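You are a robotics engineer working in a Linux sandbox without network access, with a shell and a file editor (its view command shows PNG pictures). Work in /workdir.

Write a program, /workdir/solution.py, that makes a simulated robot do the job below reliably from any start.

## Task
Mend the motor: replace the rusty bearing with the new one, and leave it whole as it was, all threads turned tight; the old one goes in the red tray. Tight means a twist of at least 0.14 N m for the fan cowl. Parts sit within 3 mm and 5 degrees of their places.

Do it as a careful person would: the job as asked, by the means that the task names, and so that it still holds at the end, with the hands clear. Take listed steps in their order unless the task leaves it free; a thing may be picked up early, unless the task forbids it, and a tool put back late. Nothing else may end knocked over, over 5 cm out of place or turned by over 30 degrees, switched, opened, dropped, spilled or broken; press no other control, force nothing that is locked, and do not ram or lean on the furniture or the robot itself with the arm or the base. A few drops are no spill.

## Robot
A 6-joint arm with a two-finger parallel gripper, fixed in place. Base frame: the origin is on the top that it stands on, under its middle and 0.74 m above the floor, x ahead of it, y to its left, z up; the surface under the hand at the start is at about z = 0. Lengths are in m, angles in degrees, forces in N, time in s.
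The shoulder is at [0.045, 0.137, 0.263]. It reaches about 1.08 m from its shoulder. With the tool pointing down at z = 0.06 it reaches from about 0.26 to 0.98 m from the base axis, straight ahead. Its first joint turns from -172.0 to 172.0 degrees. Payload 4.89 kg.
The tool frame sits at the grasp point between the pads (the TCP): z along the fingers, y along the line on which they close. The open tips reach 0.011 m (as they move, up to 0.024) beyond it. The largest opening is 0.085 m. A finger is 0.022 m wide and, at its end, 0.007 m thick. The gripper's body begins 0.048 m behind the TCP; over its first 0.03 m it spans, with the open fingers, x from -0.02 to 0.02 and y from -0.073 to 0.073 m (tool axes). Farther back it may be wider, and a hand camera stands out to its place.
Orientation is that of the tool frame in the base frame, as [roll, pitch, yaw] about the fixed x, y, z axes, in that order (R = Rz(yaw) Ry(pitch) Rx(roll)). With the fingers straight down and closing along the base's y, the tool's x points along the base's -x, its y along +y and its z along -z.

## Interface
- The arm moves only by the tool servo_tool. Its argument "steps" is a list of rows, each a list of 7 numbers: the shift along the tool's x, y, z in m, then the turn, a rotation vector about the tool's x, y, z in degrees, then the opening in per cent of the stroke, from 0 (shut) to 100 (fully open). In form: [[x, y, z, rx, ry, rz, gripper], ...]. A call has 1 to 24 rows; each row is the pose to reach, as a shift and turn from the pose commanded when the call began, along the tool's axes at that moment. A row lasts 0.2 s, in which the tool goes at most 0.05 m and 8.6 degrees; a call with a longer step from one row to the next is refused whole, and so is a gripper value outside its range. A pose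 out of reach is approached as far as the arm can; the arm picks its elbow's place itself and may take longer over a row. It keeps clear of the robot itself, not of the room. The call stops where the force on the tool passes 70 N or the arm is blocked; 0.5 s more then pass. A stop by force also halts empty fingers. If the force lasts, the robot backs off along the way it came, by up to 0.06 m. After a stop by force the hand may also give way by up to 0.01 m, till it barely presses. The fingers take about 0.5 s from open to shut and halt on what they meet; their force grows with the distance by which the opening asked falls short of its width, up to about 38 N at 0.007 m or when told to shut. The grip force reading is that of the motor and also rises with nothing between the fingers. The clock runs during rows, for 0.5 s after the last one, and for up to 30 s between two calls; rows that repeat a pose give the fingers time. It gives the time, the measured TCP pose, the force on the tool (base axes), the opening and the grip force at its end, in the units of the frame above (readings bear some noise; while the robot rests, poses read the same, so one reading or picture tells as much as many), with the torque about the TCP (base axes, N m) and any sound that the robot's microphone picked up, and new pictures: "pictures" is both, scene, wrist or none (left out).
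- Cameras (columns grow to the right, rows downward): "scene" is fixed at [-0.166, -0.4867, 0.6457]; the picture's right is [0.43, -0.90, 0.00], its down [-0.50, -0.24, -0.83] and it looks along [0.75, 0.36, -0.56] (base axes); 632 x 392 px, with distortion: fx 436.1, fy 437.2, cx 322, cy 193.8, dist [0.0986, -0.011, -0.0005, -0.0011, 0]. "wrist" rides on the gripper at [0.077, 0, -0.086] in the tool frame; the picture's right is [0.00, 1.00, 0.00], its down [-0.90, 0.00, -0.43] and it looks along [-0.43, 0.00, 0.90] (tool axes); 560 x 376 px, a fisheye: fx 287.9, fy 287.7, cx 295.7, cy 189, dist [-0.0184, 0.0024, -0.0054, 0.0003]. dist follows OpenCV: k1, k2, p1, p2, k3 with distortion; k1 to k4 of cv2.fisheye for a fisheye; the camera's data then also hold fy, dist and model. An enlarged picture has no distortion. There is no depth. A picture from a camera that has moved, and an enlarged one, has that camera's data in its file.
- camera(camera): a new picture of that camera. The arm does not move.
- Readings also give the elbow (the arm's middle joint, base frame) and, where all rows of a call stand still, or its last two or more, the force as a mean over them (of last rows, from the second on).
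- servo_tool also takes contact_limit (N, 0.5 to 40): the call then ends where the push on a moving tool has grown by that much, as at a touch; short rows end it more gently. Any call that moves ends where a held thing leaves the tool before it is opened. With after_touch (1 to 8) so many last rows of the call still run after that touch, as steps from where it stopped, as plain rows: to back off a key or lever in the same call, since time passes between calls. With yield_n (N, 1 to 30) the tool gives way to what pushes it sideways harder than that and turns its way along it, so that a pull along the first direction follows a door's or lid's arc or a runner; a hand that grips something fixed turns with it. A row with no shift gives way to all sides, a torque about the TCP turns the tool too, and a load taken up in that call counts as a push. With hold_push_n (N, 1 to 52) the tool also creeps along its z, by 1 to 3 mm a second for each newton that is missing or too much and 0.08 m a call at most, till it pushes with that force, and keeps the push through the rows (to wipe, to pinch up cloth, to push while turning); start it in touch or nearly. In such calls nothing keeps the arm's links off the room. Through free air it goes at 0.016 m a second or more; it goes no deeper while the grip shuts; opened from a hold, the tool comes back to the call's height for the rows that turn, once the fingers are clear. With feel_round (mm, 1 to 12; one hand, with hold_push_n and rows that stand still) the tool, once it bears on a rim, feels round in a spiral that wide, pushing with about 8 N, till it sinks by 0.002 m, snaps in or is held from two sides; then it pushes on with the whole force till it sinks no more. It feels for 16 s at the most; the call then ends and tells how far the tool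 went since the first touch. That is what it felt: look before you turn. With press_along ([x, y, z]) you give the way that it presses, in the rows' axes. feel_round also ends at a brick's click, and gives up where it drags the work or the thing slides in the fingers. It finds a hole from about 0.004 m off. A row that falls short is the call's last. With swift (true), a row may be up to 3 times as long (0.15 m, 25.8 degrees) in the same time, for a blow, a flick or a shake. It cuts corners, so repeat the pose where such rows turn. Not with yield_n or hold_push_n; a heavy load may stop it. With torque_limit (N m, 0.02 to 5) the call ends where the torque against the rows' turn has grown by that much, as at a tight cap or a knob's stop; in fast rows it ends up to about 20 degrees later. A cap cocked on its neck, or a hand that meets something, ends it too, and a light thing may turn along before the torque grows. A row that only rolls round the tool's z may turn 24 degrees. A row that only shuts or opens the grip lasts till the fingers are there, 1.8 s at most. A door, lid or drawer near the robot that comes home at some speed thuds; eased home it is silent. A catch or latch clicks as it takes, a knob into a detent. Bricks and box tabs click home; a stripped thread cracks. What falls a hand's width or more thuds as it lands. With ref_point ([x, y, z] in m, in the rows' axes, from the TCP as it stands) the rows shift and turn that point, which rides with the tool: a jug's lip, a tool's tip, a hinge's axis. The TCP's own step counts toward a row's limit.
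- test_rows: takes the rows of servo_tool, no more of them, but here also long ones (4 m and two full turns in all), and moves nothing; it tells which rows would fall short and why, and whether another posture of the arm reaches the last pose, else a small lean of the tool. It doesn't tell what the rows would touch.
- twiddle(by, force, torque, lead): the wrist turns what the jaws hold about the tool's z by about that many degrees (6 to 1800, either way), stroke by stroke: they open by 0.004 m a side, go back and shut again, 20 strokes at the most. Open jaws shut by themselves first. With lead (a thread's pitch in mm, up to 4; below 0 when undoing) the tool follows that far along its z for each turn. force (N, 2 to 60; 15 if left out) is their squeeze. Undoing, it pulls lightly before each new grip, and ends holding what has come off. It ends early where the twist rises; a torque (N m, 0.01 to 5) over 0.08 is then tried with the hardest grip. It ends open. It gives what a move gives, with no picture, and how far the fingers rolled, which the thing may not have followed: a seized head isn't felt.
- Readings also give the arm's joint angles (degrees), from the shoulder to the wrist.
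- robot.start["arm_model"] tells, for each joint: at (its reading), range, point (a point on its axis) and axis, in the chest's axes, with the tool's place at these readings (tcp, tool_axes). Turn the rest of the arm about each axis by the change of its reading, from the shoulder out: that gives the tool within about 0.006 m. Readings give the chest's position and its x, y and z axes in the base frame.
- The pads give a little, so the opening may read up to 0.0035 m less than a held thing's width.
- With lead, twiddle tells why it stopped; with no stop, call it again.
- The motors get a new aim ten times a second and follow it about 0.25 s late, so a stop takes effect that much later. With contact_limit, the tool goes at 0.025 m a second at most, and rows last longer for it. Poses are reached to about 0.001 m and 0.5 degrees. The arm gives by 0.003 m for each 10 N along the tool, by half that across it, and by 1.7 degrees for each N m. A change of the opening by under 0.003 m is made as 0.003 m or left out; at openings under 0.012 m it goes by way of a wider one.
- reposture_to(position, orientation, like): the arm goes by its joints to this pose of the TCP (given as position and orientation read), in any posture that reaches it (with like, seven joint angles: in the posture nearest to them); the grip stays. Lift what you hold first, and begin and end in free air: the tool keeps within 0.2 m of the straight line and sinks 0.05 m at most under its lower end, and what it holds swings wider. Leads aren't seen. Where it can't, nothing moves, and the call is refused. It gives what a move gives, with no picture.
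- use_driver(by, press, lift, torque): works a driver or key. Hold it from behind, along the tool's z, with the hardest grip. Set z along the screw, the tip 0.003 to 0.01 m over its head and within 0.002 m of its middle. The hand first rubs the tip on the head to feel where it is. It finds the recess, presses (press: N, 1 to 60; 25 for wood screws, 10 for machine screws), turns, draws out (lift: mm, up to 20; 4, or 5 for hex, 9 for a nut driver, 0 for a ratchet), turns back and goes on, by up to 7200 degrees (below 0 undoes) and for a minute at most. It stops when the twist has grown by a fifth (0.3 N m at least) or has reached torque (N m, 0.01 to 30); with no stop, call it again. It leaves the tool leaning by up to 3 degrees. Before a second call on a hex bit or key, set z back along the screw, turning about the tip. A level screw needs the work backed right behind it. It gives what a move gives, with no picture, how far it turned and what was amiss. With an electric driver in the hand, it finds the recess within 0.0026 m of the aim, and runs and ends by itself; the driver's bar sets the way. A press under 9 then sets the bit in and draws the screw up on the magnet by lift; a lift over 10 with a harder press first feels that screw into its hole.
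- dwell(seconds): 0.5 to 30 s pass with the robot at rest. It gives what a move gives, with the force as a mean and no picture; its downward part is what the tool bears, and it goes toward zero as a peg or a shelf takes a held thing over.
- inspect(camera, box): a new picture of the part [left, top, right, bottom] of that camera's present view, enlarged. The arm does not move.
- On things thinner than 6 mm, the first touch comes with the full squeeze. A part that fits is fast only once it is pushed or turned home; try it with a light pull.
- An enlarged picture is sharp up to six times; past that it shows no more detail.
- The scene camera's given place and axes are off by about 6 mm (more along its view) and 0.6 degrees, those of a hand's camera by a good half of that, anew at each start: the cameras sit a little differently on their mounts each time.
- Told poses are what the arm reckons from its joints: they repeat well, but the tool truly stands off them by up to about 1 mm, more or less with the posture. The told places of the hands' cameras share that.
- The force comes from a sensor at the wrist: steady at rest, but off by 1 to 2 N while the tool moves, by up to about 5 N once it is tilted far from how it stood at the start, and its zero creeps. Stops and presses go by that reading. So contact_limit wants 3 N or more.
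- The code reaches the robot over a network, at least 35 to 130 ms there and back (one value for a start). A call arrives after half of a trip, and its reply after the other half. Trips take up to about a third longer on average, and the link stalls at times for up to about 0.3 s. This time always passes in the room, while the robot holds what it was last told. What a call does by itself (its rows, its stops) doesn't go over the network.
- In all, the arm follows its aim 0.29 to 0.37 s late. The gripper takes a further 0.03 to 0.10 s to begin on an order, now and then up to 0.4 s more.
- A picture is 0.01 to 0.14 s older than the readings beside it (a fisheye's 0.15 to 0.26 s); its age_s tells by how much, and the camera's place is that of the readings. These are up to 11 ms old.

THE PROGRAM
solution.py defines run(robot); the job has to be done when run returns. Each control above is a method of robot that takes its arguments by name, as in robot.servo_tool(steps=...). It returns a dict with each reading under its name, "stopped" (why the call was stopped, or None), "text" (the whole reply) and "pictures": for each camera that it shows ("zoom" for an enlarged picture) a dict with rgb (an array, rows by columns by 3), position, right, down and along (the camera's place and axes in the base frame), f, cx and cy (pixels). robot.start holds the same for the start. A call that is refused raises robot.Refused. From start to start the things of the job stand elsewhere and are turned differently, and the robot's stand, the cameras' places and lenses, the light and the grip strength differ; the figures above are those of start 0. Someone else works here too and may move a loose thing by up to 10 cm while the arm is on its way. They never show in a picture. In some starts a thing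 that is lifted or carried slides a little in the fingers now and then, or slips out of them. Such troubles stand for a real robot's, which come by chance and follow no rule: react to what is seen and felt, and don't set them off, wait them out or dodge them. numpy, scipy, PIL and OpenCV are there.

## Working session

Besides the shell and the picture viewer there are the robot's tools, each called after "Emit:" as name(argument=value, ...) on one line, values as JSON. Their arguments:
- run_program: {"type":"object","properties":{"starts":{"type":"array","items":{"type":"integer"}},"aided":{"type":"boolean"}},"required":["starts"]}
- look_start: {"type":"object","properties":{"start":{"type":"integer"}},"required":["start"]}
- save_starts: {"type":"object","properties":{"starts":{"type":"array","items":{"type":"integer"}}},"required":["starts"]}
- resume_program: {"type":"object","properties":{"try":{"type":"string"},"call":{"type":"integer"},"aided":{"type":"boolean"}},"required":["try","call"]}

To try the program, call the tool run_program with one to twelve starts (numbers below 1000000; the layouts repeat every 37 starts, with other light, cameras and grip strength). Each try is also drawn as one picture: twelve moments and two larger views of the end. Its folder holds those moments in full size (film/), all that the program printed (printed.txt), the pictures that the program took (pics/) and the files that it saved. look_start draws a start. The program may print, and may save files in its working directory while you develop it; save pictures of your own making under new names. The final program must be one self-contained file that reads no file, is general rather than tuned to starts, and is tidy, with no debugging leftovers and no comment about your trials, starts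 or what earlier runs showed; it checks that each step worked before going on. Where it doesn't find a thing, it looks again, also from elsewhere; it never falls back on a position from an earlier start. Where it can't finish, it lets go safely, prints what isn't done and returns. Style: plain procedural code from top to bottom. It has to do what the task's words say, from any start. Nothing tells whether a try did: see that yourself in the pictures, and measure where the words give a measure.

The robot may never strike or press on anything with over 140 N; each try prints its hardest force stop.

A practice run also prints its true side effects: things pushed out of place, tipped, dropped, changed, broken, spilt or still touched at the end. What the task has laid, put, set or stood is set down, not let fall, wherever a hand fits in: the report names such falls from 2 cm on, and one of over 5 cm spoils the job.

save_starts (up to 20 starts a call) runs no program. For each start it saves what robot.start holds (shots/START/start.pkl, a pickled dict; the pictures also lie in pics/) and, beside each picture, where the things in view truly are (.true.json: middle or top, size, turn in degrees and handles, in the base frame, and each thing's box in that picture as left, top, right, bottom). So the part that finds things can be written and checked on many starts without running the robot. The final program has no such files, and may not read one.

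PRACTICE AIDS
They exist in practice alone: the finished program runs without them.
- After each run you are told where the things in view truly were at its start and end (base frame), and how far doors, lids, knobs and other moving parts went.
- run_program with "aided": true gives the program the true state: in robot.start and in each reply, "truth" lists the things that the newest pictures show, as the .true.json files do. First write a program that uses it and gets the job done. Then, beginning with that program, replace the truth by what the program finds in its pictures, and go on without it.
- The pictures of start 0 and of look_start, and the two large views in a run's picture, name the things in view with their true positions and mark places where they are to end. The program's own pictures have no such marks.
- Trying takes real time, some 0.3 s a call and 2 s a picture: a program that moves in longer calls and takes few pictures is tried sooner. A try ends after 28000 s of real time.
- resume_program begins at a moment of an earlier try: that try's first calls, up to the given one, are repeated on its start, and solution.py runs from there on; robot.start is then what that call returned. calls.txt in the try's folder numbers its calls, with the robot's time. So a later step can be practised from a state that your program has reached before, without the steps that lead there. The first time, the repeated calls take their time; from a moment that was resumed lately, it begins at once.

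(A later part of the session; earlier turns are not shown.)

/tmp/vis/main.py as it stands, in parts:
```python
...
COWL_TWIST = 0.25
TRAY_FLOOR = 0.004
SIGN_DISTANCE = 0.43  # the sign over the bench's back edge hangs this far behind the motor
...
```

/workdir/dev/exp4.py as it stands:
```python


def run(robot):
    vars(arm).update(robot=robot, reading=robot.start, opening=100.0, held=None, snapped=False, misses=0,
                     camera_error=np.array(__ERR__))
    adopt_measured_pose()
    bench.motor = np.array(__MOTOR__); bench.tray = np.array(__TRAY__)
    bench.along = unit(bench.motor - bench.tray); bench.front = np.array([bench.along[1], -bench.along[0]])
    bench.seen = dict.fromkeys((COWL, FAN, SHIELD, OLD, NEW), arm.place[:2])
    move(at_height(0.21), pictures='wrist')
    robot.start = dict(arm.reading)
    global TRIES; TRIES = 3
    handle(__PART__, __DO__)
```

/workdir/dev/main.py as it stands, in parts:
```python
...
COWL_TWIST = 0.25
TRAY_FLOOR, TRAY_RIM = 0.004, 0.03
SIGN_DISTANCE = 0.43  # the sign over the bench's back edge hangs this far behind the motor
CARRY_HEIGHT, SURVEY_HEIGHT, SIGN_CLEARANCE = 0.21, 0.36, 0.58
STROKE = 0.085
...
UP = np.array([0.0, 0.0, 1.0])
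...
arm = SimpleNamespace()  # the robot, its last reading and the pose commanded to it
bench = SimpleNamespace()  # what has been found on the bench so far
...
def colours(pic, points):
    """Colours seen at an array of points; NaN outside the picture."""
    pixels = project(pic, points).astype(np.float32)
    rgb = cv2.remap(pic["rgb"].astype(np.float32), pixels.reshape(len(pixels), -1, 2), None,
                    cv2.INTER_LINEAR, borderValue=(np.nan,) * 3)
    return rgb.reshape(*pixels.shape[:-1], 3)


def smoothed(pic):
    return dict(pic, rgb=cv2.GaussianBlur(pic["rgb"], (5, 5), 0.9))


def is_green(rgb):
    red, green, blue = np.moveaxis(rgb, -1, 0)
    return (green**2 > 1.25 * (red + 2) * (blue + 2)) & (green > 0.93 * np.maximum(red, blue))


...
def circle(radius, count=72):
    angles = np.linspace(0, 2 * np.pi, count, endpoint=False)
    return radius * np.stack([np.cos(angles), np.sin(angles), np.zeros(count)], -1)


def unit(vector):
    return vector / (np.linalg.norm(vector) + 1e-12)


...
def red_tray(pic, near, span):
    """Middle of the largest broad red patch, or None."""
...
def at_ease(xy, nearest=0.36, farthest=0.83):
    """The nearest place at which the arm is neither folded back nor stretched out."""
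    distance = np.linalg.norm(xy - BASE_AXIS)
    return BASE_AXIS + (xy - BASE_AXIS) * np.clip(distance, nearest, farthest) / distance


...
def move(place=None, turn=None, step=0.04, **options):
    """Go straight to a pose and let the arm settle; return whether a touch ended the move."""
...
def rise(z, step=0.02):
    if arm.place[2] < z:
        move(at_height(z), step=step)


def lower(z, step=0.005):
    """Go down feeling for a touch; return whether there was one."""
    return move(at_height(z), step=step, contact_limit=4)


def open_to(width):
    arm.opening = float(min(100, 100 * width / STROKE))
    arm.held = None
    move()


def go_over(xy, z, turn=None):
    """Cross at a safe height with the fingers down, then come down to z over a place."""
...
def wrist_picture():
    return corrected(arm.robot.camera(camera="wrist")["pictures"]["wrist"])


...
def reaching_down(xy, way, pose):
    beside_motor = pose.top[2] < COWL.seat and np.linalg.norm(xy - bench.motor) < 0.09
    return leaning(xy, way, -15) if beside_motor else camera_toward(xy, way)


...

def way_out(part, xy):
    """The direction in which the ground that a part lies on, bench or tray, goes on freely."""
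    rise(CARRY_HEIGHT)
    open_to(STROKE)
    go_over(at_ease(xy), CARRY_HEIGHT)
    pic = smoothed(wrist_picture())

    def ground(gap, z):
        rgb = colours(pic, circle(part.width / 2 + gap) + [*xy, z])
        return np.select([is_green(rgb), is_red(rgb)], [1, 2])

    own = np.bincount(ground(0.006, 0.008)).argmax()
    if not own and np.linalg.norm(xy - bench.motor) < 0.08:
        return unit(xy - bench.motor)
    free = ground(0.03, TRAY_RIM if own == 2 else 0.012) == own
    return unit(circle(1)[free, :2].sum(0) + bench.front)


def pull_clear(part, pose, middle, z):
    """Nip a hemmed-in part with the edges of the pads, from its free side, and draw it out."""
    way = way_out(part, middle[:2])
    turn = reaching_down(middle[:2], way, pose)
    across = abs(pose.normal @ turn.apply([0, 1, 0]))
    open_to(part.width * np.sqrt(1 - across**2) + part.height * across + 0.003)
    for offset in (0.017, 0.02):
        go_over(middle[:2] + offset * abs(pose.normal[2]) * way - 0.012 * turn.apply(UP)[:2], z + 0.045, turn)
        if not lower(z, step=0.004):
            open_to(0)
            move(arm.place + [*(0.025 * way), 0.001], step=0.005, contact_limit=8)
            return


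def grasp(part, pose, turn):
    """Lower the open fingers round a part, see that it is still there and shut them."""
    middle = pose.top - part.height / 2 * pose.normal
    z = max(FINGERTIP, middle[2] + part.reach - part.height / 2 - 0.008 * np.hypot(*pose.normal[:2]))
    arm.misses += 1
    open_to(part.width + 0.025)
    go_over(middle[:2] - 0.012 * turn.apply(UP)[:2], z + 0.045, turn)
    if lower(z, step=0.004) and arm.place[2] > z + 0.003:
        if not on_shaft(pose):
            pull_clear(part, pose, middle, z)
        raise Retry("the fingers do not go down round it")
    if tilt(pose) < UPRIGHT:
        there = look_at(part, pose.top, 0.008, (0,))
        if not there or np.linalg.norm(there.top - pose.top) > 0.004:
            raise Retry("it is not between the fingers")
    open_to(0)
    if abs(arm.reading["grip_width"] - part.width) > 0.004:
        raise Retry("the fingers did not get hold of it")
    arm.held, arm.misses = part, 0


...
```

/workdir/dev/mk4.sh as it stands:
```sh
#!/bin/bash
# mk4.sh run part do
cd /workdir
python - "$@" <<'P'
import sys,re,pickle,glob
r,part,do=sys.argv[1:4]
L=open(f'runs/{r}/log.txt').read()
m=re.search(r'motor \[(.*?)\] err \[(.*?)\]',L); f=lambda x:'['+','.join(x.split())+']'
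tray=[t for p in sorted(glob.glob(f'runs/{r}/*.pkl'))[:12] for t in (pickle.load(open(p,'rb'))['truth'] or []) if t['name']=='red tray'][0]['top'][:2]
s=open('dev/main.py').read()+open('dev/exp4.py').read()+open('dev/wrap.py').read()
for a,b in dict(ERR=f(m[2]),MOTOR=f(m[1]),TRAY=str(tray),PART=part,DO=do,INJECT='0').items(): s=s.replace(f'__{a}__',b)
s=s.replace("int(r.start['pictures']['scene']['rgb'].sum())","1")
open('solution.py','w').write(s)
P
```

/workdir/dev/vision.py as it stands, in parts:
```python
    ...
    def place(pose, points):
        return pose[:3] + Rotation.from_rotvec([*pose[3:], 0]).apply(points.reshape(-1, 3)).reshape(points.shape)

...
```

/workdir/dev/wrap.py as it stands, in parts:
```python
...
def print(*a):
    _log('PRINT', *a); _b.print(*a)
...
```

Emit:
resume_program(try="019_start6", call=126, aided=true)

```text
start 6: the program crashed; ended at 521 s after 83 calls; force stops 0; side effects: none; picture: runs/025_start6/film.png
truly, at the start (base frame, m): new bearing middle [0.407, -0.625, 0.009], turned -58.0 degrees; motor fan middle [0.343, -0.435, 0.129], turned -45.0 degrees; fan cowl middle [0.343, -0.435, 0.116], turned -45.0 degrees; red tray top [0.156, -0.283, 0.004], turned -45.0 degrees; red tray middle [0.156, -0.283, 0.015], turned -45.0 degrees; white spares tray middle [0.407, -0.625, 0.007], turned -58.0 degrees; leaflet middle [0.537, -0.251, 0.133], turned -46.0 degrees
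truly, at the end (base frame, m): new bearing middle [0.407, -0.625, 0.009], turned -58.0 degrees; rear end shield middle [0.156, -0.567, 0.012], turned -45.0 degrees; motor fan middle [0.268, -0.659, 0.007], turned -45.0 degrees; fan cowl middle [0.112, -0.472, 0.028], turned -47.0 degrees; rusty bearing middle [0.09, -0.297, 0.009], turned 177.0 degrees; red tray top [0.142, -0.302, 0.004], turned -41.0 degrees; red tray middle [0.142, -0.302, 0.015], turned -41.0 degrees; leaflet middle [0.537, -0.251, 0.133], turned -46.0 degrees
rusty bearing: the arm does not reach that way
rusty bearing: the fingers do not go down round it
rusty bearing: the fingers do not go down round it
Traceback (most recent call last):
  File "solution.py", line 1050, in run
    try: _run(_Robot(robot))
         ~~~~^^^^^^^^^^^^^^^
  File "solution.py", line 990, in run
    handle(OLD, scrap)
    ~~~~~~^^^^^^^^^^^^
  File "solution.py", line 943, in handle
    raise Unfinished(reason)
<run_path>.Unfinished: rusty bearing: the fingers do not go down round it
```

```bash
cd /workdir; cat runs/025_start6/log.txt | cut -c1-300 | sed -n 22,70p
```

```text
12 take>grasp>lower t=328.2 p=[0.1026, -0.2792, 0.0499] o=[-180.0, -0.1, -139.6] F=[0.8, -0.9, 2.0] Mz=-0.01 w=0.0548 j6=-150.0 stopped in row 8: the force on the tool changed by as much as was asked; the commanded pose now lies on the row's line, as far alo
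13 pull_clear>way_out>rise t=330.9 p=[0.103, -0.2787, 0.2099] o=[-179.9, -0.1, -139.6] F=[0.6, -0.4, -0.5] Mz=-0.01 w=0.0548 j6=-150.0 
14 pull_clear>way_out>open_to t=332.4 p=[0.103, -0.2787, 0.2099] o=[-179.9, -0.1, -139.6] F=[0.3, -0.2, -0.6] Mz=0.01 w=0.0848 j6=-150.0 
15 pull_clear>way_out>go_over t=333.9 p=[0.1148, -0.3564, 0.2095] o=[179.9, -0.1, -133.2] F=[-0.2, 0.1, 0.0] Mz=0.02 w=0.0848 j6=-149.8 
16 pull_clear>way_out>wrist_picture camera
       way_out ['rusty bearing', array([ 0.1027, -0.2788])] -> [ 0.9968 -0.0795]
17 grasp>pull_clear>open_to t=335.6 p=[0.1148, -0.3564, 0.2095] o=[179.9, -0.1, -133.2] F=[-0.1, 0.3, -0.3] Mz=0.0 w=0.0336 j6=-149.8 
18 grasp>pull_clear>go_over t=340.7 p=[0.1179, -0.2989, 0.2095] o=[179.9, 0.1, 51.3] F=[-0.1, -0.7, -0.1] Mz=0.0 w=0.0336 j6=23.5 
19 grasp>pull_clear>go_over t=343.2 p=[0.12, -0.2806, 0.2103] o=[179.8, 0.1, -4.3] F=[0.2, -1.0, 0.3] Mz=0.02 w=0.0336 j6=78.6 
20 grasp>pull_clear>go_over t=349.9 p=[0.1196, -0.2806, 0.0707] o=[179.9, 0.1, -4.8] F=[0.5, -0.6, -0.1] Mz=0.04 w=0.0336 j6=79.0 
21 grasp>pull_clear>lower t=352.2 p=[0.1194, -0.2817, 0.0469] o=[179.8, 0.1, -4.8] F=[0.2, 0.3, 0.3] Mz=0.01 w=0.0336 j6=79.0 stopped in row 9: the force on the tool changed by as much as was asked; the commanded pose now lies on the row's line, as far alo
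22 grasp>pull_clear>go_over t=353.5 p=[0.1223, -0.2807, 0.0708] o=[179.9, 0.1, -4.8] F=[0.2, -0.4, -0.5] Mz=-0.01 w=0.0336 j6=79.7 
23 grasp>pull_clear>lower t=356.2 p=[0.1223, -0.2812, 0.0378] o=[179.9, 0.1, -4.8] F=[0.3, -0.2, 0.2] Mz=0.02 w=0.0336 j6=79.6 out of reach, approached as far as the arm can: row 10 (row 10: the arm would meet the robot's body; short by 0.004 m and 0.0 degr
PRINT rusty bearing: the arm does not reach that way
24 relax t=357.5 p=[0.1223, -0.2812, 0.0378] o=[179.9, 0.1, -4.8] F=[0.2, -0.3, 0.0] Mz=0.01 w=0.0336 j6=79.6 
25 relax>open_to t=359.0 p=[0.1223, -0.2812, 0.0378] o=[179.9, 0.1, -4.8] F=[-0.1, -0.4, 0.4] Mz=0.02 w=0.0484 j6=79.6 
      true rusty bearing [0.099, -0.284, 0.009] tilt 0
      true red tray [0.152, -0.289, 0.015] tilt 0
26 relax>rise t=363.7 p=[0.1224, -0.2805, 0.2098] o=[179.9, 0.1, -4.8] F=[0.4, -0.3, -0.1] Mz=0.0 w=0.0484 j6=79.7 
27 take>open_to t=365.2 p=[0.1223, -0.2806, 0.2098] o=[179.9, 0.1, -4.8] F=[0.4, -0.2, -0.2] Mz=0.0 w=0.0852 j6=79.7 
28 search_bench>viewpoints>go_over t=370.3 p=[0.117, -0.3382, 0.2091] o=[179.8, -0.1, 171.1] F=[-0.2, -0.1, 0.4] Mz=0.0 w=0.0852 j6=-94.5 
29 search_bench>viewpoints>go_over t=372.8 p=[0.1148, -0.3557, 0.2097] o=[180.0, 0.1, -132.8] F=[0.5, -0.2, -0.2] Mz=0.02 w=0.0852 j6=-150.3 
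30 search_bench>look_around>wrist_picture camera
31 look_at>look_at>close_up inspect
      face rusty bearing [ 0.0983 -0.2845  0.013 ] share 0.77 tilt 0.6 OK
32 search_bench>look_around>go_over t=374.8 p=[0.098, -0.2841, 0.2097] o=[-179.8, 0.2, -139.7] F=[0.8, -0.5, 0.4] Mz=0.0 w=0.0852 j6=-150.8 
33 search_bench>look_around>go_over t=381.3 p=[0.0982, -0.284, 0.0729] o=[-179.8, 0.2, -139.7] F=[0.6, -0.2, 0.6] Mz=0.03 w=0.0852 j6=-150.7 
34 look_at>look_at>close_up inspect
      face rusty bearing [ 0.0994 -0.2836  0.0125] share 0.8 tilt 0.6 OK
35 take>grasp>open_to t=382.9 p=[0.0982, -0.284, 0.0729] o=[-179.8, 0.2, -139.7] F=[0.4, 0.1, 0.2] Mz=0.03 w=0.0552 j6=-150.7 
36 grasp>go_over>rise t=385.4 p=[0.0984, -0.2842, 0.2096] o=[-179.8, 0.2, -139.7] F=[0.7, -0.3, -0.7] Mz=-0.01 w=0.0552 j6=-150.7 
37 take>grasp>go_over t=390.5 p=[0.099, -0.2841, 0.2093] o=[179.9, -0.1, 47.1] F=[-0.1, -0.4, -0.4] Mz=0.0 w=0.0552 j6=22.7 
38 take>grasp>go_over t=395.2 p=[0.0995, -0.284, 0.2096] o=[180.0, 0.0, -94.5] F=[0.2, -0.3, -0.3] Mz=0.01 w=0.0552 j6=164.6 
39 take>grasp>go_over t=401.9 p=[0.0993, -0.2836, 0.0706] o=[180.0, 0.0, -94.5] F=[0.2, -0.2, 0.3] Mz=0.03 w=0.0552 j6=164.5 
40 take>grasp>lower t=404.0 p=[0.0996, -0.2835, 0.0499] o=[179.9, 0.0, -94.5] F=[1.0, -1.2, 1.3] Mz=0.02 w=0.0552 j6=164.6 stopped in row 8: the force on the tool changed by as much as was asked; the commanded pose now lies on the row's line, as far alo
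41 pull_clear>way_out>rise t=406.7 p=[0.0995, -0.2829, 0.2095] o=[180.0, 0.0, -94.5] F=[0.4, -0.3, -0.5] Mz=0.01 w=0.0552 j6=164.5 
42 pull_clear>way_out>open_to t=408.4 p=[0.0995, -0.2829, 0.2095] o=[180.0, 0.0, -94.5] F=[0.4, -0.2, -0.4] Mz=0.01 w=0.0852 j6=164.5 
43 pull_clear>way_out>go_over t=413.5 p=[0.1052, -0.3225, 0.2095] o=[-179.8, -0.2, 77.7] F=[0.2, -0.3, -0.1] Mz=0.01 w=0.0852 j6=-3.9 
44 pull_clear>way_out>go_over t=418.4 p=[0.11, -0.3565, 0.2096] o=[-179.9, 0.1, -133.8] F=[-0.1, 0.0, 0.0] Mz=0.02 w=0.0852 j6=-150.2 
45 pull_clear>way_out>wrist_picture camera
       way_out ['rusty bearing', array([ 0.0994, -0.2836])] -> [ 0.9779 -0.2089]
46 grasp>pull_clear>open_to t=420.1 p=[0.1101, -0.3565, 0.2096] o=[-179.9, 0.1, -133.8] F=[0.3, 0.5, -0.2] Mz=0.01 w=0.0336 j6=-150.2 
47 grasp>pull_clear>go_over t=425.2 p=[0.1146, -0.3058, 0.2094] o=[180.0, 0.0, 51.7] F=[0.3, -0.8, 0.0] Mz=0.02 w=0.0336 j6=22.9 
48 grasp>pull_clear>go_over t=427.9 p=[0.116, -0.2867, 0.2096] o=[179.9, 0.1, -11.8] F=[0.4, -0.7, -0.2] Mz=0.02 w=0.0336 j6=85.6 
49 grasp>pull_clear>go_over t=434.6 p=[0.1168, -0.286, 0.0708] o=[179.9, 0.1, -11.7] F=[0.3, -0.6, 0.1] Mz=0.01 w=0.0336 j6=85.7 
50 grasp>pull_clear>lower t=436.9 p=[0.1163, -0.287, 0.047] o=[179.8, 0.1, -11.7] F=[1.0, -0.8, 0.1] Mz=0.02 w=0.0336 j6=85.6 stopped in row 9: the force on the tool changed by as much as was asked; the commanded pose now lies on the row's line, as far alo
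51 grasp>pull_clear>go_over t=438.2 p=[0.1194, -0.2874, 0.0704] o=[179.9, 0.1, -11.7] F=[0.5, -0.7, -0.6] Mz=0.0 w=0.0336 j6=86.3 
52 grasp>pull_clear>lower t=441.5 p=[0.1194, -0.2874, 0.0272] o=[179.9, 0.0, -11.7] F=[0.3, -0.2, -0.4] Mz=0.02 w=0.0336 j6=86.3 stopped in row 14: the force on the tool changed by as much as was asked; the commanded pose now lies on the row's line, as far al
      true red tray [0.15, -0.29, 0.015] tilt 0
```

```bash
cd /workdir; cat runs/025_start6/log.txt | cut -c1-200 | sed -n 70,112p; dev/mk4.sh 019_start5 OLD scrap
```

```text
      true red tray [0.15, -0.29, 0.015] tilt 0
PRINT rusty bearing: the fingers do not go down round it
53 relax t=442.8 p=[0.1194, -0.2875, 0.0272] o=[179.9, 0.1, -11.7] F=[0.3, -0.3, -0.6] Mz=0.0 w=0.0336 j6=86.3 
54 relax>open_to t=444.3 p=[0.1204, -0.2871, 0.0273] o=[179.9, 0.1, -11.7] F=[0.1, -0.6, 0.1] Mz=0.01 w=0.0488 j6=86.5 
      true rusty bearing [0.095, -0.29, 0.009] tilt 0
      true red tray [0.147, -0.295, 0.015] tilt 0
55 relax>rise t=449.2 p=[0.1206, -0.2865, 0.2097] o=[179.9, 0.1, -11.7] F=[0.6, -0.1, -0.6] Mz=-0.01 w=0.0488 j6=86.5 
56 take>open_to t=450.7 p=[0.1206, -0.2865, 0.2097] o=[179.9, 0.1, -11.7] F=[0.4, -0.4, -0.6] Mz=0.0 w=0.0852 j6=86.5 
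57 search_bench>viewpoints>go_over t=455.8 p=[0.1135, -0.3373, 0.2102] o=[-180.0, 0.1, 162.8] F=[1.1, 0.2, -0.1] Mz=0.01 w=0.0852 j6=-87.0 
58 search_bench>viewpoints>go_over t=458.5 p=[0.1108, -0.3563, 0.2101] o=[179.9, 0.1, -133.7] F=[0.6, 0.1, -0.2] Mz=0.02 w=0.0852 j6=-150.0 
59 search_bench>viewpoints>go_over t=459.8 p=[0.1099, -0.3562, 0.2102] o=[-179.8, -0.2, -133.7] F=[0.4, 0.2, -0.2] Mz=0.02 w=0.0852 j6=-150.3 
60 search_bench>look_around>wrist_picture camera
61 look_at>look_at>close_up inspect
      face rusty bearing [ 0.0942 -0.2907  0.0132] share 0.77 tilt 0.2 OK
62 search_bench>look_around>go_over t=461.6 p=[0.094, -0.2905, 0.2099] o=[-179.9, 0.0, -140.3] F=[0.7, -0.2, -0.3] Mz=0.0 w=0.0852 j6=-150.3 
63 search_bench>look_around>go_over t=468.2 p=[0.0938, -0.2909, 0.0728] o=[-179.9, 0.0, -140.3] F=[0.5, -0.2, 0.4] Mz=0.02 w=0.0852 j6=-150.3 
64 look_at>look_at>close_up inspect
      face rusty bearing [ 0.0951 -0.2896  0.0126] share 0.83 tilt 0.7 OK
65 take>grasp>open_to t=469.8 p=[0.0938, -0.2909, 0.0728] o=[-179.9, 0.0, -140.3] F=[0.9, -0.1, 0.1] Mz=0.01 w=0.0552 j6=-150.3 
66 grasp>go_over>rise t=472.2 p=[0.094, -0.2905, 0.2097] o=[-179.8, -0.1, -140.3] F=[0.2, -0.3, -0.5] Mz=0.01 w=0.0552 j6=-150.4 
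67 take>grasp>go_over t=474.6 p=[0.0949, -0.2893, 0.2093] o=[-179.8, -0.1, 174.9] F=[0.8, -0.4, -0.8] Mz=0.0 w=0.0552 j6=-105.4 
68 take>grasp>go_over t=481.2 p=[0.0944, -0.2899, 0.0707] o=[-179.8, -0.1, 175.0] F=[0.9, -0.3, -0.1] Mz=0.03 w=0.0552 j6=-105.5 
69 take>grasp>lower t=483.4 p=[0.0945, -0.29, 0.0499] o=[-179.9, -0.1, 175.0] F=[1.1, -0.5, 1.3] Mz=0.01 w=0.0552 j6=-105.5 stopped in row 8: the force on the tool changed by as much as was asked; the
70 pull_clear>way_out>rise t=486.0 p=[0.0945, -0.2893, 0.2098] o=[-179.8, -0.1, 175.0] F=[0.9, -0.5, -0.6] Mz=0.0 w=0.0552 j6=-105.5 
71 pull_clear>way_out>open_to t=487.7 p=[0.0945, -0.2894, 0.2097] o=[-179.8, -0.1, 175.0] F=[0.5, -0.7, -0.6] Mz=0.0 w=0.0852 j6=-105.5 
72 pull_clear>way_out>go_over t=490.2 p=[0.1036, -0.3572, 0.2103] o=[179.9, -0.3, -134.9] F=[0.3, 0.0, -0.3] Mz=0.0 w=0.0852 j6=-149.9 
73 pull_clear>way_out>wrist_picture camera
       way_out ['rusty bearing', array([ 0.095 , -0.2896])] -> [ 0.9862 -0.1655]
74 grasp>pull_clear>open_to t=492.0 p=[0.1036, -0.3572, 0.2103] o=[179.9, -0.3, -134.9] F=[0.5, 0.1, 0.1] Mz=0.0 w=0.0336 j6=-149.8 
75 grasp>pull_clear>go_over t=497.1 p=[0.1093, -0.3091, 0.2095] o=[179.8, 0.2, 53.1] F=[0.4, -0.5, -0.6] Mz=0.0 w=0.0336 j6=20.5 
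76 grasp>pull_clear>go_over t=499.8 p=[0.1114, -0.2919, 0.2098] o=[179.7, 0.2, -9.2] F=[0.8, -0.2, -0.2] Mz=0.02 w=0.0336 j6=82.6 
77 grasp>pull_clear>go_over t=506.5 p=[0.1113, -0.2924, 0.0712] o=[179.7, 0.2, -9.2] F=[0.5, -0.6, -0.2] Mz=0.02 w=0.0336 j6=82.5 
78 grasp>pull_clear>lower t=508.8 p=[0.1111, -0.2925, 0.0471] o=[179.7, 0.2, -9.2] F=[0.8, 0.1, -0.1] Mz=0.02 w=0.0336 j6=82.5 stopped in row 9: the force on the tool changed by as much as was asked; 
79 grasp>pull_clear>go_over t=510.0 p=[0.1145, -0.2929, 0.0708] o=[179.7, 0.2, -9.2] F=[0.4, 0.1, -0.5] Mz=0.01 w=0.0336 j6=83.2 
80 grasp>pull_clear>lower t=513.4 p=[0.1143, -0.2936, 0.0274] o=[179.8, 0.2, -9.2] F=[0.6, -0.9, 0.1] Mz=0.01 w=0.0336 j6=83.2 stopped in row 14: the force on the tool changed by as much as was asked;
PRINT rusty bearing: the fingers do not go down round it
81 relax t=514.7 p=[0.1143, -0.2935, 0.0274] o=[179.8, 0.2, -9.2] F=[0.9, -0.6, 0.1] Mz=0.01 w=0.0336 j6=83.2 
82 relax>open_to t=516.2 p=[0.1135, -0.2945, 0.0274] o=[179.8, 0.2, -9.2] F=[1.0, -0.2, -0.4] Mz=0.0 w=0.0484 j6=83.1 
      true rusty bearing [0.09, -0.297, 0.009] tilt 0
      true red tray [0.142, -0.302, 0.015] tilt 0
83 relax>rise t=521.1 p=[0.1148, -0.294, 0.2098] o=[179.8, 0.2, -9.2] F=[0.0, -0.2, -0.5] Mz=0.0 w=0.0484 j6=83.3 
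Traceback (most recent call last):
  File "solution.py", line 1050, in run
```

View /workdir/runs/025_start6/film.png

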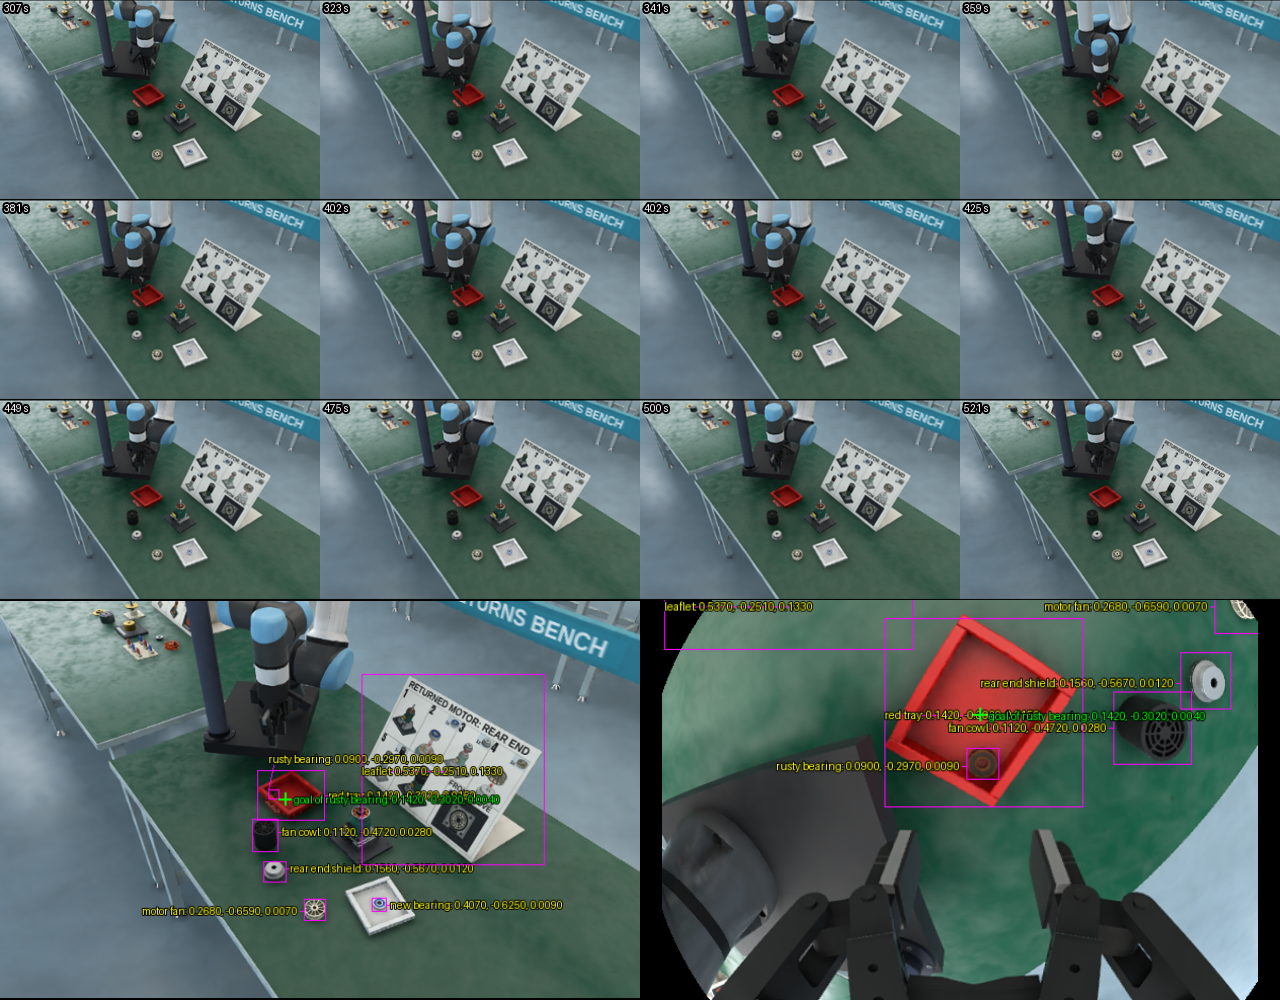

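```bash
cd /workdir; python - <<'E'
s=open('dev/main.py').read()
a=s.index('def way_out'); b=s.index('def grasp(')
s=s[:a]+'''def way_out(part, xy):
    """The direction in which the ground that a part lies on, bench or tray, goes on freely."""
    rise(CARRY_HEIGHT)
    open_to(STROKE)
    go_over(at_ease(xy), CARRY_HEIGHT)
    pic = wrist_picture()
    tray = red_tray(pic, xy, 0.15)
    if tray is not None and np.linalg.norm(tray - xy) < 0.063:
        return unit(tray - xy)
    near, far = (is_green(colours(smoothed(pic), circle(part.width / 2 + gap) + [*xy, 0.01])) for gap in (0.006, 0.025))
    if near.mean() < 0.4 and np.linalg.norm(xy - bench.motor) < 0.08:
        return unit(xy - bench.motor)
    return unit(circle(1)[far if near.mean() > 0.4 else ~far, :2].sum(0) + bench.front)


def reach_round(z):
    """Lower the open fingers; return whether they have come down about as far as was meant."""
    return not lower(z, step=0.004) or arm.place[2] < z + 0.003


def pull_clear(part, pose, middle, z):
    """Nip a hemmed-in part with the edges of the pads, from its free side, and draw it out."""
    way = way_out(part, middle[:2])
    turn = reaching_down(middle[:2], way, pose)
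    across = abs(pose.normal @ turn.apply([0, 1, 0]))
    width = part.width * np.sqrt(1 - across**2) + part.height * across
    for offset, play in ((0.016, 0.003), (0.019, 0), (0.02, 0.003)):
        open_to(width + play)
        go_over(middle[:2] + offset * abs(pose.normal[2]) * way - 0.012 * turn.apply(UP)[:2], z + 0.045, turn)
        if reach_round(z):
            open_to(0)
            move(arm.place + [*(0.025 * way), 0.001], step=0.005, contact_limit=8)
            open_to(width + 0.005)
            break
        rise(z + 0.045)
    rise(z + 0.045)


'''+s[b:]
def rep(a,b):
    global s
    assert s.count(a)==1,(s.count(a),a); s=s.replace(a,b)
rep("if lower(z, step=0.004) and arm.place[2] > z + 0.003:","if not reach_round(z):")
rep("TRAY_FLOOR, TRAY_RIM = 0.004, 0.03","TRAY_FLOOR = 0.004")
open('dev/main.py','w').write(s)
E
dev/mk4.sh 019_start5 OLD scrap
```

```text
(no output)
```

Emit:
resume_program(try="019_start5", call=546, aided=true)

```text
start 5: the program crashed; ended at 1946 s after 94 calls; force stops 0; side effects: rm old was dropped, not set down; picture: runs/026_start5/film.png
truly, at the start (base frame, m): new bearing middle [0.725, -0.275, 0.009], turned 36.0 degrees; motor fan middle [0.5, -0.215, 0.129], turned 0.0 degrees; fan cowl middle [0.5, -0.215, 0.116], turned 0.0 degrees; red tray top [0.26, -0.24, 0.004], turned 0.0 degrees
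truly, at the end (base frame, m): new bearing middle [0.725, -0.275, 0.009], turned 36.0 degrees; rear end shield middle [0.617, -0.411, 0.012], turned 0.0 degrees; motor fan middle [0.449, -0.439, 0.007], turned -162.0 degrees; fan cowl middle [0.356, -0.387, 0.028], turned -15.0 degrees; rusty bearing middle [0.196, -0.265, 0.009], turned -10.0 degrees; red tray top [0.241, -0.237, 0.004], turned -7.0 degrees; red tray middle [0.241, -0.237, 0.015], turned -7.0 degrees; leaflet middle [0.463, 0.034, 0.133], turned -4.0 degrees
rusty bearing: the fingers do not go down round it
rusty bearing: the fingers do not go down round it
rusty bearing: the fingers do not go down round it
Traceback (most recent call last):
  File "solution.py", line 1056, in run
    try: _run(_Robot(robot))
         ~~~~^^^^^^^^^^^^^^^
  File "solution.py", line 996, in run
    handle(OLD, scrap)
    ~~~~~~^^^^^^^^^^^^
  File "solution.py", line 949, in handle
    raise Unfinished(reason)
<run_path>.Unfinished: rusty bearing: the fingers do not go down round it
```

```bash
cd /workdir; cat runs/026_start5/log.txt | cut -c1-220 | grep -v "viewpoints\|look_around" | sed -n 8,90p
```

```text
      true leaflet [0.463, 0.034, 0.133] tilt 0
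2 take>open_to t=1699.2 p=[0.2891, -0.2826, 0.21] o=[-179.8, 0.2, -103.3] F=[0.4, 0.8, 0.2] Mz=0.02 w=0.0848 j6=-149.4 
5 look_at>look_at>close_up inspect
      face rusty bearing [ 0.2194 -0.2586  0.01  ] share 0.85 tilt 2.3 OK
9 look_at>look_at>close_up inspect
      face rusty bearing [ 0.219  -0.2601  0.0129] share 0.93 tilt 1.0 OK
10 take>grasp>open_to t=1719.0 p=[0.2195, -0.2588, 0.0702] o=[-179.9, -0.1, -54.4] F=[0.0, 0.8, -0.1] Mz=-0.01 w=0.0547 j6=149.8 
11 take>grasp>go_over t=1720.3 p=[0.2197, -0.2601, 0.0713] o=[-179.9, -0.1, -54.4] F=[-0.2, 1.0, -0.5] Mz=-0.01 w=0.0547 j6=149.8 
12 grasp>reach_round>lower t=1722.5 p=[0.2192, -0.2598, 0.0498] o=[180.0, -0.1, -54.4] F=[0.5, 0.7, 1.2] Mz=0.0 w=0.0547 j6=149.8 stopped in row 8: the force on the tool changed by as much as was asked; the commanded pos
13 pull_clear>way_out>rise t=1725.2 p=[0.2189, -0.2599, 0.2103] o=[-179.9, -0.1, -54.4] F=[-0.1, 0.7, -0.8] Mz=0.0 w=0.0547 j6=149.7 
14 pull_clear>way_out>open_to t=1726.8 p=[0.2189, -0.2599, 0.2103] o=[-179.9, -0.1, -54.4] F=[0.4, 0.6, -1.1] Mz=0.0 w=0.0848 j6=149.7 
15 pull_clear>way_out>go_over t=1731.9 p=[0.2349, -0.2868, 0.2099] o=[-179.9, -0.1, 117.2] F=[0.0, 1.2, -0.3] Mz=-0.01 w=0.0848 j6=-19.2 
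16 pull_clear>way_out>go_over t=1736.4 p=[0.2476, -0.3076, 0.2099] o=[180.0, -0.1, -110.3] F=[-0.3, 1.0, -0.6] Mz=0.0 w=0.0848 j6=-150.1 
17 pull_clear>way_out>wrist_picture camera
       way_out ['rusty bearing', array([ 0.2191, -0.2601])] -> [0.8941 0.4478]
18 grasp>pull_clear>open_to t=1738.2 p=[0.2476, -0.3076, 0.2098] o=[-180.0, -0.1, -110.4] F=[0.1, 0.8, -0.6] Mz=0.0 w=0.0333 j6=-150.0 
19 grasp>pull_clear>go_over t=1743.4 p=[0.2362, -0.2642, 0.2098] o=[179.9, 0.2, 74.4] F=[0.4, 0.1, 0.3] Mz=0.0 w=0.0333 j6=24.4 
20 grasp>pull_clear>go_over t=1745.7 p=[0.2337, -0.2528, 0.2102] o=[179.9, 0.2, 26.5] F=[-0.1, -0.1, -0.4] Mz=-0.01 w=0.0333 j6=72.2 
21 grasp>pull_clear>go_over t=1752.5 p=[0.2333, -0.2531, 0.0712] o=[179.9, 0.2, 26.6] F=[-0.3, 0.6, -0.4] Mz=0.0 w=0.0333 j6=72.1 
22 pull_clear>reach_round>lower t=1755.9 p=[0.2334, -0.2529, 0.0274] o=[179.9, 0.1, 26.6] F=[0.5, 1.4, 6.7] Mz=-0.01 w=0.0333 j6=72.1 stopped in row 14: the force on the tool changed by as much as was asked; the commande
23 grasp>pull_clear>open_to t=1757.6 p=[0.2335, -0.253, 0.0279] o=[179.9, 0.1, 26.6] F=[-0.2, 1.0, 1.9] Mz=0.0 w=0.0 j6=72.1 
      true rusty bearing [0.21, -0.265, 0.008] tilt 0
      true red tray [0.255, -0.242, 0.015] tilt 0
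24 take>grasp>pull_clear t=1758.8 p=[0.2474, -0.2462, 0.0279] o=[179.9, 0.2, 26.6] F=[-0.6, 0.6, -0.2] Mz=-0.01 w=0.0 j6=75.2 stopped in row 4: the held thing left the tool; the commanded pose is now the measured one
      true rusty bearing [0.213, -0.263, 0.008] tilt 0
      true red tray [0.258, -0.24, 0.015] tilt 0
25 take>grasp>pull_clear t=1760.3 p=[0.2558, -0.2424, 0.0278] o=[179.9, 0.1, 26.6] F=[-0.2, 0.5, -0.3] Mz=0.0 w=0.0 j6=77.0 
26 grasp>pull_clear>open_to t=1761.8 p=[0.2557, -0.2424, 0.0288] o=[179.9, 0.1, 26.6] F=[-0.2, 0.5, -0.3] Mz=-0.02 w=0.0347 j6=77.0 
27 grasp>pull_clear>rise t=1763.6 p=[0.2558, -0.2417, 0.0713] o=[179.9, 0.1, 26.6] F=[0.3, 0.5, -1.0] Mz=-0.01 w=0.0347 j6=77.0 
PRINT rusty bearing: the fingers do not go down round it
28 relax t=1764.9 p=[0.2558, -0.2417, 0.0712] o=[179.9, 0.1, 26.6] F=[0.3, 0.4, -0.6] Mz=0.0 w=0.0347 j6=77.0 
29 relax>open_to t=1766.5 p=[0.2558, -0.2417, 0.0712] o=[179.9, 0.1, 26.6] F=[0.5, 0.6, -0.9] Mz=-0.01 w=0.0499 j6=77.0 
30 relax>rise t=1770.4 p=[0.2555, -0.2415, 0.2098] o=[179.9, 0.1, 26.6] F=[0.2, 0.9, -0.9] Mz=-0.01 w=0.0499 j6=77.0 
31 take>open_to t=1772.0 p=[0.2555, -0.2415, 0.2098] o=[179.9, 0.1, 26.6] F=[0.2, 1.1, -0.6] Mz=0.0 w=0.0848 j6=77.0 
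35 look_at>look_at>close_up inspect
      face rusty bearing [ 0.2144 -0.2628  0.0125] share 0.86 tilt 0.3 OK
39 look_at>look_at>close_up inspect
      face rusty bearing [ 0.214  -0.2631  0.0126] share 0.93 tilt 0.5 OK
40 take>grasp>open_to t=1797.7 p=[0.2145, -0.2632, 0.0726] o=[180.0, 0.1, -55.7] F=[0.0, 0.6, 0.4] Mz=0.01 w=0.0547 j6=150.1 
41 grasp>go_over>rise t=1800.2 p=[0.2146, -0.2632, 0.21] o=[180.0, 0.1, -55.7] F=[0.1, 0.9, -0.6] Mz=-0.02 w=0.0547 j6=150.1 
42 take>grasp>go_over t=1802.6 p=[0.2146, -0.2633, 0.2099] o=[180.0, 0.1, -10.9] F=[0.1, 0.6, -0.4] Mz=-0.03 w=0.0547 j6=105.4 
43 take>grasp>go_over t=1809.3 p=[0.2142, -0.2632, 0.0711] o=[180.0, 0.1, -10.9] F=[0.2, 0.5, 0.2] Mz=0.01 w=0.0547 j6=105.3 
44 grasp>reach_round>lower t=1811.5 p=[0.214, -0.264, 0.0496] o=[179.9, 0.1, -10.9] F=[0.5, 1.5, 0.5] Mz=0.0 w=0.0547 j6=105.3 stopped in row 8: the force on the tool changed by as much as was asked; the commanded pose n
45 pull_clear>way_out>rise t=1814.4 p=[0.2142, -0.2634, 0.2098] o=[180.0, 0.1, -10.9] F=[-0.1, 0.9, -1.0] Mz=-0.02 w=0.0547 j6=105.3 
46 pull_clear>way_out>open_to t=1815.9 p=[0.2142, -0.2634, 0.2098] o=[180.0, 0.1, -10.9] F=[0.1, 1.3, -1.0] Mz=-0.02 w=0.0848 j6=105.3 
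47 pull_clear>way_out>go_over t=1821.1 p=[0.2327, -0.2949, 0.21] o=[-180.0, 0.0, 162.2] F=[-0.2, 0.9, -0.4] Mz=0.0 w=0.0848 j6=-64.9 
48 pull_clear>way_out>go_over t=1824.4 p=[0.2415, -0.3108, 0.2101] o=[179.9, 0.0, -111.5] F=[0.3, 0.6, -0.5] Mz=-0.02 w=0.0848 j6=-150.0 
49 pull_clear>way_out>wrist_picture camera
       way_out ['rusty bearing', array([ 0.214 , -0.2631])] -> [0.887  0.4619]
50 grasp>pull_clear>open_to t=1826.2 p=[0.2415, -0.3108, 0.2101] o=[179.9, 0.0, -111.5] F=[0.1, 0.9, -0.4] Mz=-0.01 w=0.0333 j6=-149.9 
51 grasp>pull_clear>go_over t=1831.4 p=[0.2311, -0.2675, 0.21] o=[-179.9, 0.2, 74.7] F=[0.2, 0.3, 0.0] Mz=0.01 w=0.0333 j6=23.1 
52 grasp>pull_clear>go_over t=1833.7 p=[0.2283, -0.2558, 0.2098] o=[-179.9, 0.2, 27.4] F=[0.3, 0.5, -0.3] Mz=0.0 w=0.0333 j6=70.2 
53 grasp>pull_clear>go_over t=1840.5 p=[0.2283, -0.2559, 0.0712] o=[-179.9, 0.2, 27.5] F=[0.1, 0.1, -0.3] Mz=-0.02 w=0.0333 j6=70.1 
54 pull_clear>reach_round>lower t=1843.8 p=[0.2283, -0.2561, 0.0272] o=[-179.9, 0.2, 27.5] F=[0.1, 0.9, -0.1] Mz=-0.02 w=0.0333 j6=70.1 stopped in row 14: the force on the tool changed by as much as was asked; the comman
55 grasp>pull_clear>open_to t=1845.4 p=[0.2284, -0.256, 0.028] o=[-179.9, 0.2, 27.5] F=[0.0, 0.8, -0.1] Mz=0.0 w=0.0 j6=70.1 
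      true rusty bearing [0.204, -0.267, 0.009] tilt 0
      true red tray [0.249, -0.24, 0.015] tilt 0
56 take>grasp>pull_clear t=1846.4 p=[0.2287, -0.2555, 0.0279] o=[-179.8, 0.1, 27.5] F=[0.4, 0.4, -1.5] Mz=0.0 w=0.0 j6=70.2 stopped in row 2: the force on the tool changed by as much as was asked; the commanded pose now 
57 grasp>pull_clear>open_to t=1847.9 p=[0.2282, -0.2567, 0.027] o=[-179.9, 0.2, 27.5] F=[0.4, 1.1, -0.5] Mz=0.0 w=0.0347 j6=70.0 
58 grasp>pull_clear>rise t=1849.6 p=[0.2281, -0.2565, 0.0708] o=[-179.9, 0.2, 27.5] F=[0.5, 0.4, -0.3] Mz=-0.02 w=0.0347 j6=70.0 
PRINT rusty bearing: the fingers do not go down round it
59 relax t=1851.0 p=[0.2274, -0.2574, 0.0705] o=[-179.9, 0.2, 27.5] F=[0.7, 0.8, -0.5] Mz=-0.01 w=0.0347 j6=69.9 
60 relax>open_to t=1852.5 p=[0.2274, -0.2574, 0.0705] o=[-179.9, 0.2, 27.5] F=[0.9, 0.9, -0.4] Mz=-0.01 w=0.0499 j6=69.9 
61 relax>rise t=1856.5 p=[0.2287, -0.257, 0.2103] o=[-179.9, 0.2, 27.5] F=[-0.1, 0.8, -0.2] Mz=-0.01 w=0.0499 j6=70.1 
62 take>open_to t=1858.0 p=[0.2287, -0.257, 0.2103] o=[-179.9, 0.2, 27.5] F=[0.2, 0.8, -0.3] Mz=0.0 w=0.0848 j6=70.1 
66 look_at>look_at>close_up inspect
      face rusty bearing [ 0.2052 -0.2677  0.0128] share 0.8 tilt 0.2 OK
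71 look_at>look_at>close_up inspect
      face rusty bearing [ 0.2044 -0.2675  0.0126] share 0.93 tilt 0.1 OK
72 take>grasp>open_to t=1885.1 p=[0.2049, -0.2675, 0.0727] o=[180.0, -0.1, -57.7] F=[0.1, 0.7, 0.0] Mz=-0.02 w=0.0547 j6=150.0 
73 grasp>go_over>rise t=1887.6 p=[0.2052, -0.2674, 0.2095] o=[180.0, -0.1, -57.7] F=[0.0, 0.6, -0.6] Mz=-0.01 w=0.0547 j6=150.1 
74 take>grasp>go_over t=1892.8 p=[0.2048, -0.2674, 0.2095] o=[179.9, 0.2, 115.3] F=[0.0, 0.8, -0.1] Mz=-0.01 w=0.0547 j6=-23.2 
75 take>grasp>go_over t=1897.5 p=[0.2044, -0.2673, 0.2102] o=[-179.9, -0.2, -102.9] F=[0.2, 0.7, -0.7] Mz=0.0 w=0.0547 j6=-164.9 
76 take>grasp>go_over t=1904.2 p=[0.2045, -0.2679, 0.0713] o=[-179.9, -0.2, -103.0] F=[-0.1, 0.8, 0.0] Mz=0.0 w=0.0547 j6=-164.9 
77 grasp>reach_round>lower t=1906.4 p=[0.2043, -0.2677, 0.0498] o=[-180.0, -0.2, -103.0] F=[0.3, 0.1, 1.5] Mz=0.0 w=0.0547 j6=-164.8 stopped in row 8: the force on the tool changed by as much as was asked; the commanded 
78 pull_clear>way_out>rise t=1909.1 p=[0.2046, -0.2676, 0.2101] o=[-179.9, -0.2, -103.0] F=[0.0, 0.7, -0.5] Mz=-0.01 w=0.0547 j6=-164.9 
79 pull_clear>way_out>open_to t=1910.7 p=[0.2046, -0.2676, 0.21] o=[-179.9, -0.2, -103.0] F=[0.1, 0.6, -0.7] Mz=-0.02 w=0.0848 j6=-164.9 
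80 pull_clear>way_out>go_over t=1912.2 p=[0.2307, -0.3162, 0.2099] o=[-179.7, -0.1, -113.5] F=[-0.1, 1.5, -0.5] Mz=0.0 w=0.0848 j6=-150.1 
81 pull_clear>way_out>wrist_picture camera
       way_out ['rusty bearing', array([ 0.2044, -0.2675])] -> [0.8566 0.516 ]
82 grasp>pull_clear>open_to t=1914.0 p=[0.2307, -0.3162, 0.2099] o=[-179.7, -0.1, -113.5] F=[-0.1, 1.5, -0.3] Mz=-0.01 w=0.0328 j6=-150.1 
83 grasp>pull_clear>go_over t=1919.2 p=[0.2205, -0.2695, 0.2099] o=[-179.9, 0.3, 71.0] F=[0.2, 0.4, -0.3] Mz=0.0 w=0.0328 j6=24.6 
84 grasp>pull_clear>go_over t=1921.3 p=[0.2181, -0.2596, 0.2097] o=[179.8, 0.2, 31.0] F=[0.3, 0.3, -0.3] Mz=0.0 w=0.0328 j6=64.2 
```

```bash
cd /workdir; grep -n "" runs/026_start5/calls.txt | sed -n 556,560p; cat > solution.py <<'E'
import numpy as np
from scipy.spatial.transform import Rotation as R
def show(tag, r):
    t=[(x['name'][:4],x['centre'],x['tilt']) for x in r.get('truth') or [] if ('rusty' in x['name'] or 'red' in x['name']) and 'centre' in x]
    print(tag, r['position'], r['wrist_force'], r['grip_width'], (r['stopped'] or '')[:50], t)
def run(robot):
    T=R.from_euler('xyz',robot.start['orientation'],degrees=True)
    def go(d,n,g,**k):
        v=T.inv().apply(d); r=robot.servo_tool(steps=[[*(v*min(1,(i+1)/n)).tolist(),0,0,0,g] for i in range(n+2)],**k); return r
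    show('start',robot.start)
    way=np.array([0.894,0.448,0])
    g=0
    show('open',go(0.0*way,1,g))
    show('down',go([0,0,-0.032],12,g,contact_limit=4))
    show('hold',go([0,0,0],6,g,hold_push_n=2))
    for k in range(2): show('drag',go(0.012*way,5,g,hold_push_n=2))
    show('up',go([0,0,0.03],4,g))
E
```

```text
556:556 1719.0 s servo_tool
557:557 1720.3 s servo_tool
558:558 1722.5 s servo_tool
559:559 1725.2 s servo_tool
560:560 1726.8 s servo_tool
```

Emit:
resume_program(try="026_start5", call=557, aided=true)

```text
start 5: the program ran to its end; ended at 1734 s after 6 calls; force stops 0; side effects: rm old was dropped, not set down; picture: runs/027_start5/film.png
truly, at the start (base frame, m): new bearing middle [0.725, -0.275, 0.009], turned 36.0 degrees; motor fan middle [0.5, -0.215, 0.129], turned 0.0 degrees; fan cowl middle [0.5, -0.215, 0.116], turned 0.0 degrees; red tray top [0.26, -0.24, 0.004], turned 0.0 degrees
truly, at the end (base frame, m): new bearing middle [0.725, -0.275, 0.009], turned 36.0 degrees; rear end shield middle [0.617, -0.411, 0.012], turned 0.0 degrees; motor fan middle [0.449, -0.439, 0.007], turned -162.0 degrees; fan cowl middle [0.356, -0.387, 0.028], turned -15.0 degrees; rusty bearing middle [0.238, -0.248, 0.009], turned 9.0 degrees; red tray top [0.26, -0.24, 0.004], turned 0.0 degrees; red tray middle [0.26, -0.24, 0.015], turned 0.0 degrees; leaflet middle [0.463, 0.034, 0.133], turned -4.0 degrees
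start [0.2197, -0.2601, 0.0714] [-0.2, 1.0, -0.5] 0.0547  [('rust', [0.219, -0.26, 0.009], 0), ('red ', [0.26, -0.24, 0.015], 0)]
open [0.2197, -0.2601, 0.0713] [0.1, 1.0, -0.2] 0.0  [('rust', [0.219, -0.26, 0.009], 0), ('red ', [0.26, -0.24, 0.015], 0)]
down [0.2191, -0.2597, 0.0389] [-0.1, 0.7, -0.1] 0.0  [('rust', [0.219, -0.26, 0.009], 0), ('red ', [0.26, -0.24, 0.015], 0)]
hold [0.2192, -0.2603, 0.037] [0.0, -0.4, 0.0] 0.0  [('rust', [0.218, -0.259, 0.009], 0), ('red ', [0.259, -0.24, 0.015], 0)]
drag [0.229, -0.2552, 0.0367] [-1.2, 0.1, 2.8] 0.0  [('rust', [0.226, -0.253, 0.008], 0), ('red ', [0.259, -0.24, 0.015], 0)]
drag [0.2409, -0.2496, 0.0367] [0.4, 0.9, 2.9] 0.0  [('rust', [0.238, -0.248, 0.008], 0), ('red ', [0.26, -0.24, 0.015], 0)]
up [0.2407, -0.2489, 0.0658] [0.2, 0.6, -0.9] 0.0  [('rust', [0.238, -0.248, 0.009], 0), ('red ', [0.26, -0.24, 0.015], 0)]
```

```bash
cd /workdir; sed -i 's/way=np.array(\[0.894,0.448,0\])/way=np.array([0.995,-0.09,0])/; s/go(\[0,0,-0.032\],12/go([0,0,-0.020],8/' solution.py; sed -i "/show('hold'/d; s/for k in range(2): show('drag',go(0.012\*way,5,g,hold_push_n=2))/show('drag',go(0.03*way,15,g,hold_push_n=2))/" solution.py; tail -6 solution.py
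```

```text
    way=np.array([0.995,-0.09,0])
    g=0
    show('open',go(0.0*way,1,g))
    show('down',go([0,0,-0.020],8,g,contact_limit=4))
    show('drag',go(0.03*way,15,g,hold_push_n=2))
    show('up',go([0,0,0.03],4,g))
```

Emit:
resume_program(try="021_start6", call=144, aided=true)

```text
start 6: the program ran to its end; ended at 353 s after 4 calls; force stops 0; side effects: none; picture: runs/028_start6/film.png
truly, at the start (base frame, m): new bearing middle [0.407, -0.625, 0.009], turned -58.0 degrees; motor fan middle [0.343, -0.435, 0.129], turned -45.0 degrees; fan cowl middle [0.343, -0.435, 0.116], turned -45.0 degrees; red tray top [0.156, -0.283, 0.004], turned -45.0 degrees; red tray middle [0.156, -0.283, 0.015], turned -45.0 degrees; white spares tray middle [0.407, -0.625, 0.007], turned -58.0 degrees; leaflet middle [0.537, -0.251, 0.133], turned -46.0 degrees
truly, at the end (base frame, m): new bearing middle [0.407, -0.625, 0.009], turned -58.0 degrees; rear end shield middle [0.156, -0.567, 0.012], turned -45.0 degrees; motor fan middle [0.268, -0.659, 0.007], turned -45.0 degrees; fan cowl middle [0.112, -0.472, 0.028], turned -47.0 degrees; rusty bearing middle [0.104, -0.278, 0.009], turned 175.0 degrees; red tray top [0.155, -0.284, 0.004], turned -45.0 degrees; red tray middle [0.155, -0.284, 0.015], turned -45.0 degrees; leaflet middle [0.537, -0.251, 0.133], turned -46.0 degrees; white spares tray middle [0.407, -0.625, 0.007], turned -58.0 degrees
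start [0.1022, -0.279, 0.0605] [0.1, -0.4, 0.4] 0.0  [('rust', [0.102, -0.279, 0.009], 0), ('red ', [0.155, -0.284, 0.015], 0)]
open [0.1022, -0.279, 0.0605] [0.2, 0.1, 0.1] 0.0  [('rust', [0.102, -0.279, 0.009], 0), ('red ', [0.155, -0.284, 0.015], 0)]
down [0.1024, -0.279, 0.0404] [0.4, -0.3, 0.1] 0.0  [('rust', [0.102, -0.279, 0.009], 0), ('red ', [0.155, -0.284, 0.015], 0)]
drag [0.1325, -0.2821, 0.0342] [0.2, -0.4, -0.1] 0.0  [('rust', [0.104, -0.278, 0.009], 0), ('red ', [0.155, -0.284, 0.015], 0)]
up [0.1327, -0.2819, 0.0644] [0.1, -0.2, -0.2] 0.0  [('rust', [0.104, -0.278, 0.009], 0), ('red ', [0.155, -0.284, 0.015], 0)]
```

```bash
cd /workdir; sed -i "s/    show('drag',go(0.03\*way,15,g,hold_push_n=2))/    show('hold',go([0,0,0],10,g,hold_push_n=2))\n    show('drag',go(0.03*way,12,g,hold_push_n=2))/" solution.py; tail -6 solution.py
```

```text
    g=0
    show('open',go(0.0*way,1,g))
    show('down',go([0,0,-0.020],8,g,contact_limit=4))
    show('hold',go([0,0,0],10,g,hold_push_n=2))
    show('drag',go(0.03*way,12,g,hold_push_n=2))
    show('up',go([0,0,0.03],4,g))
```

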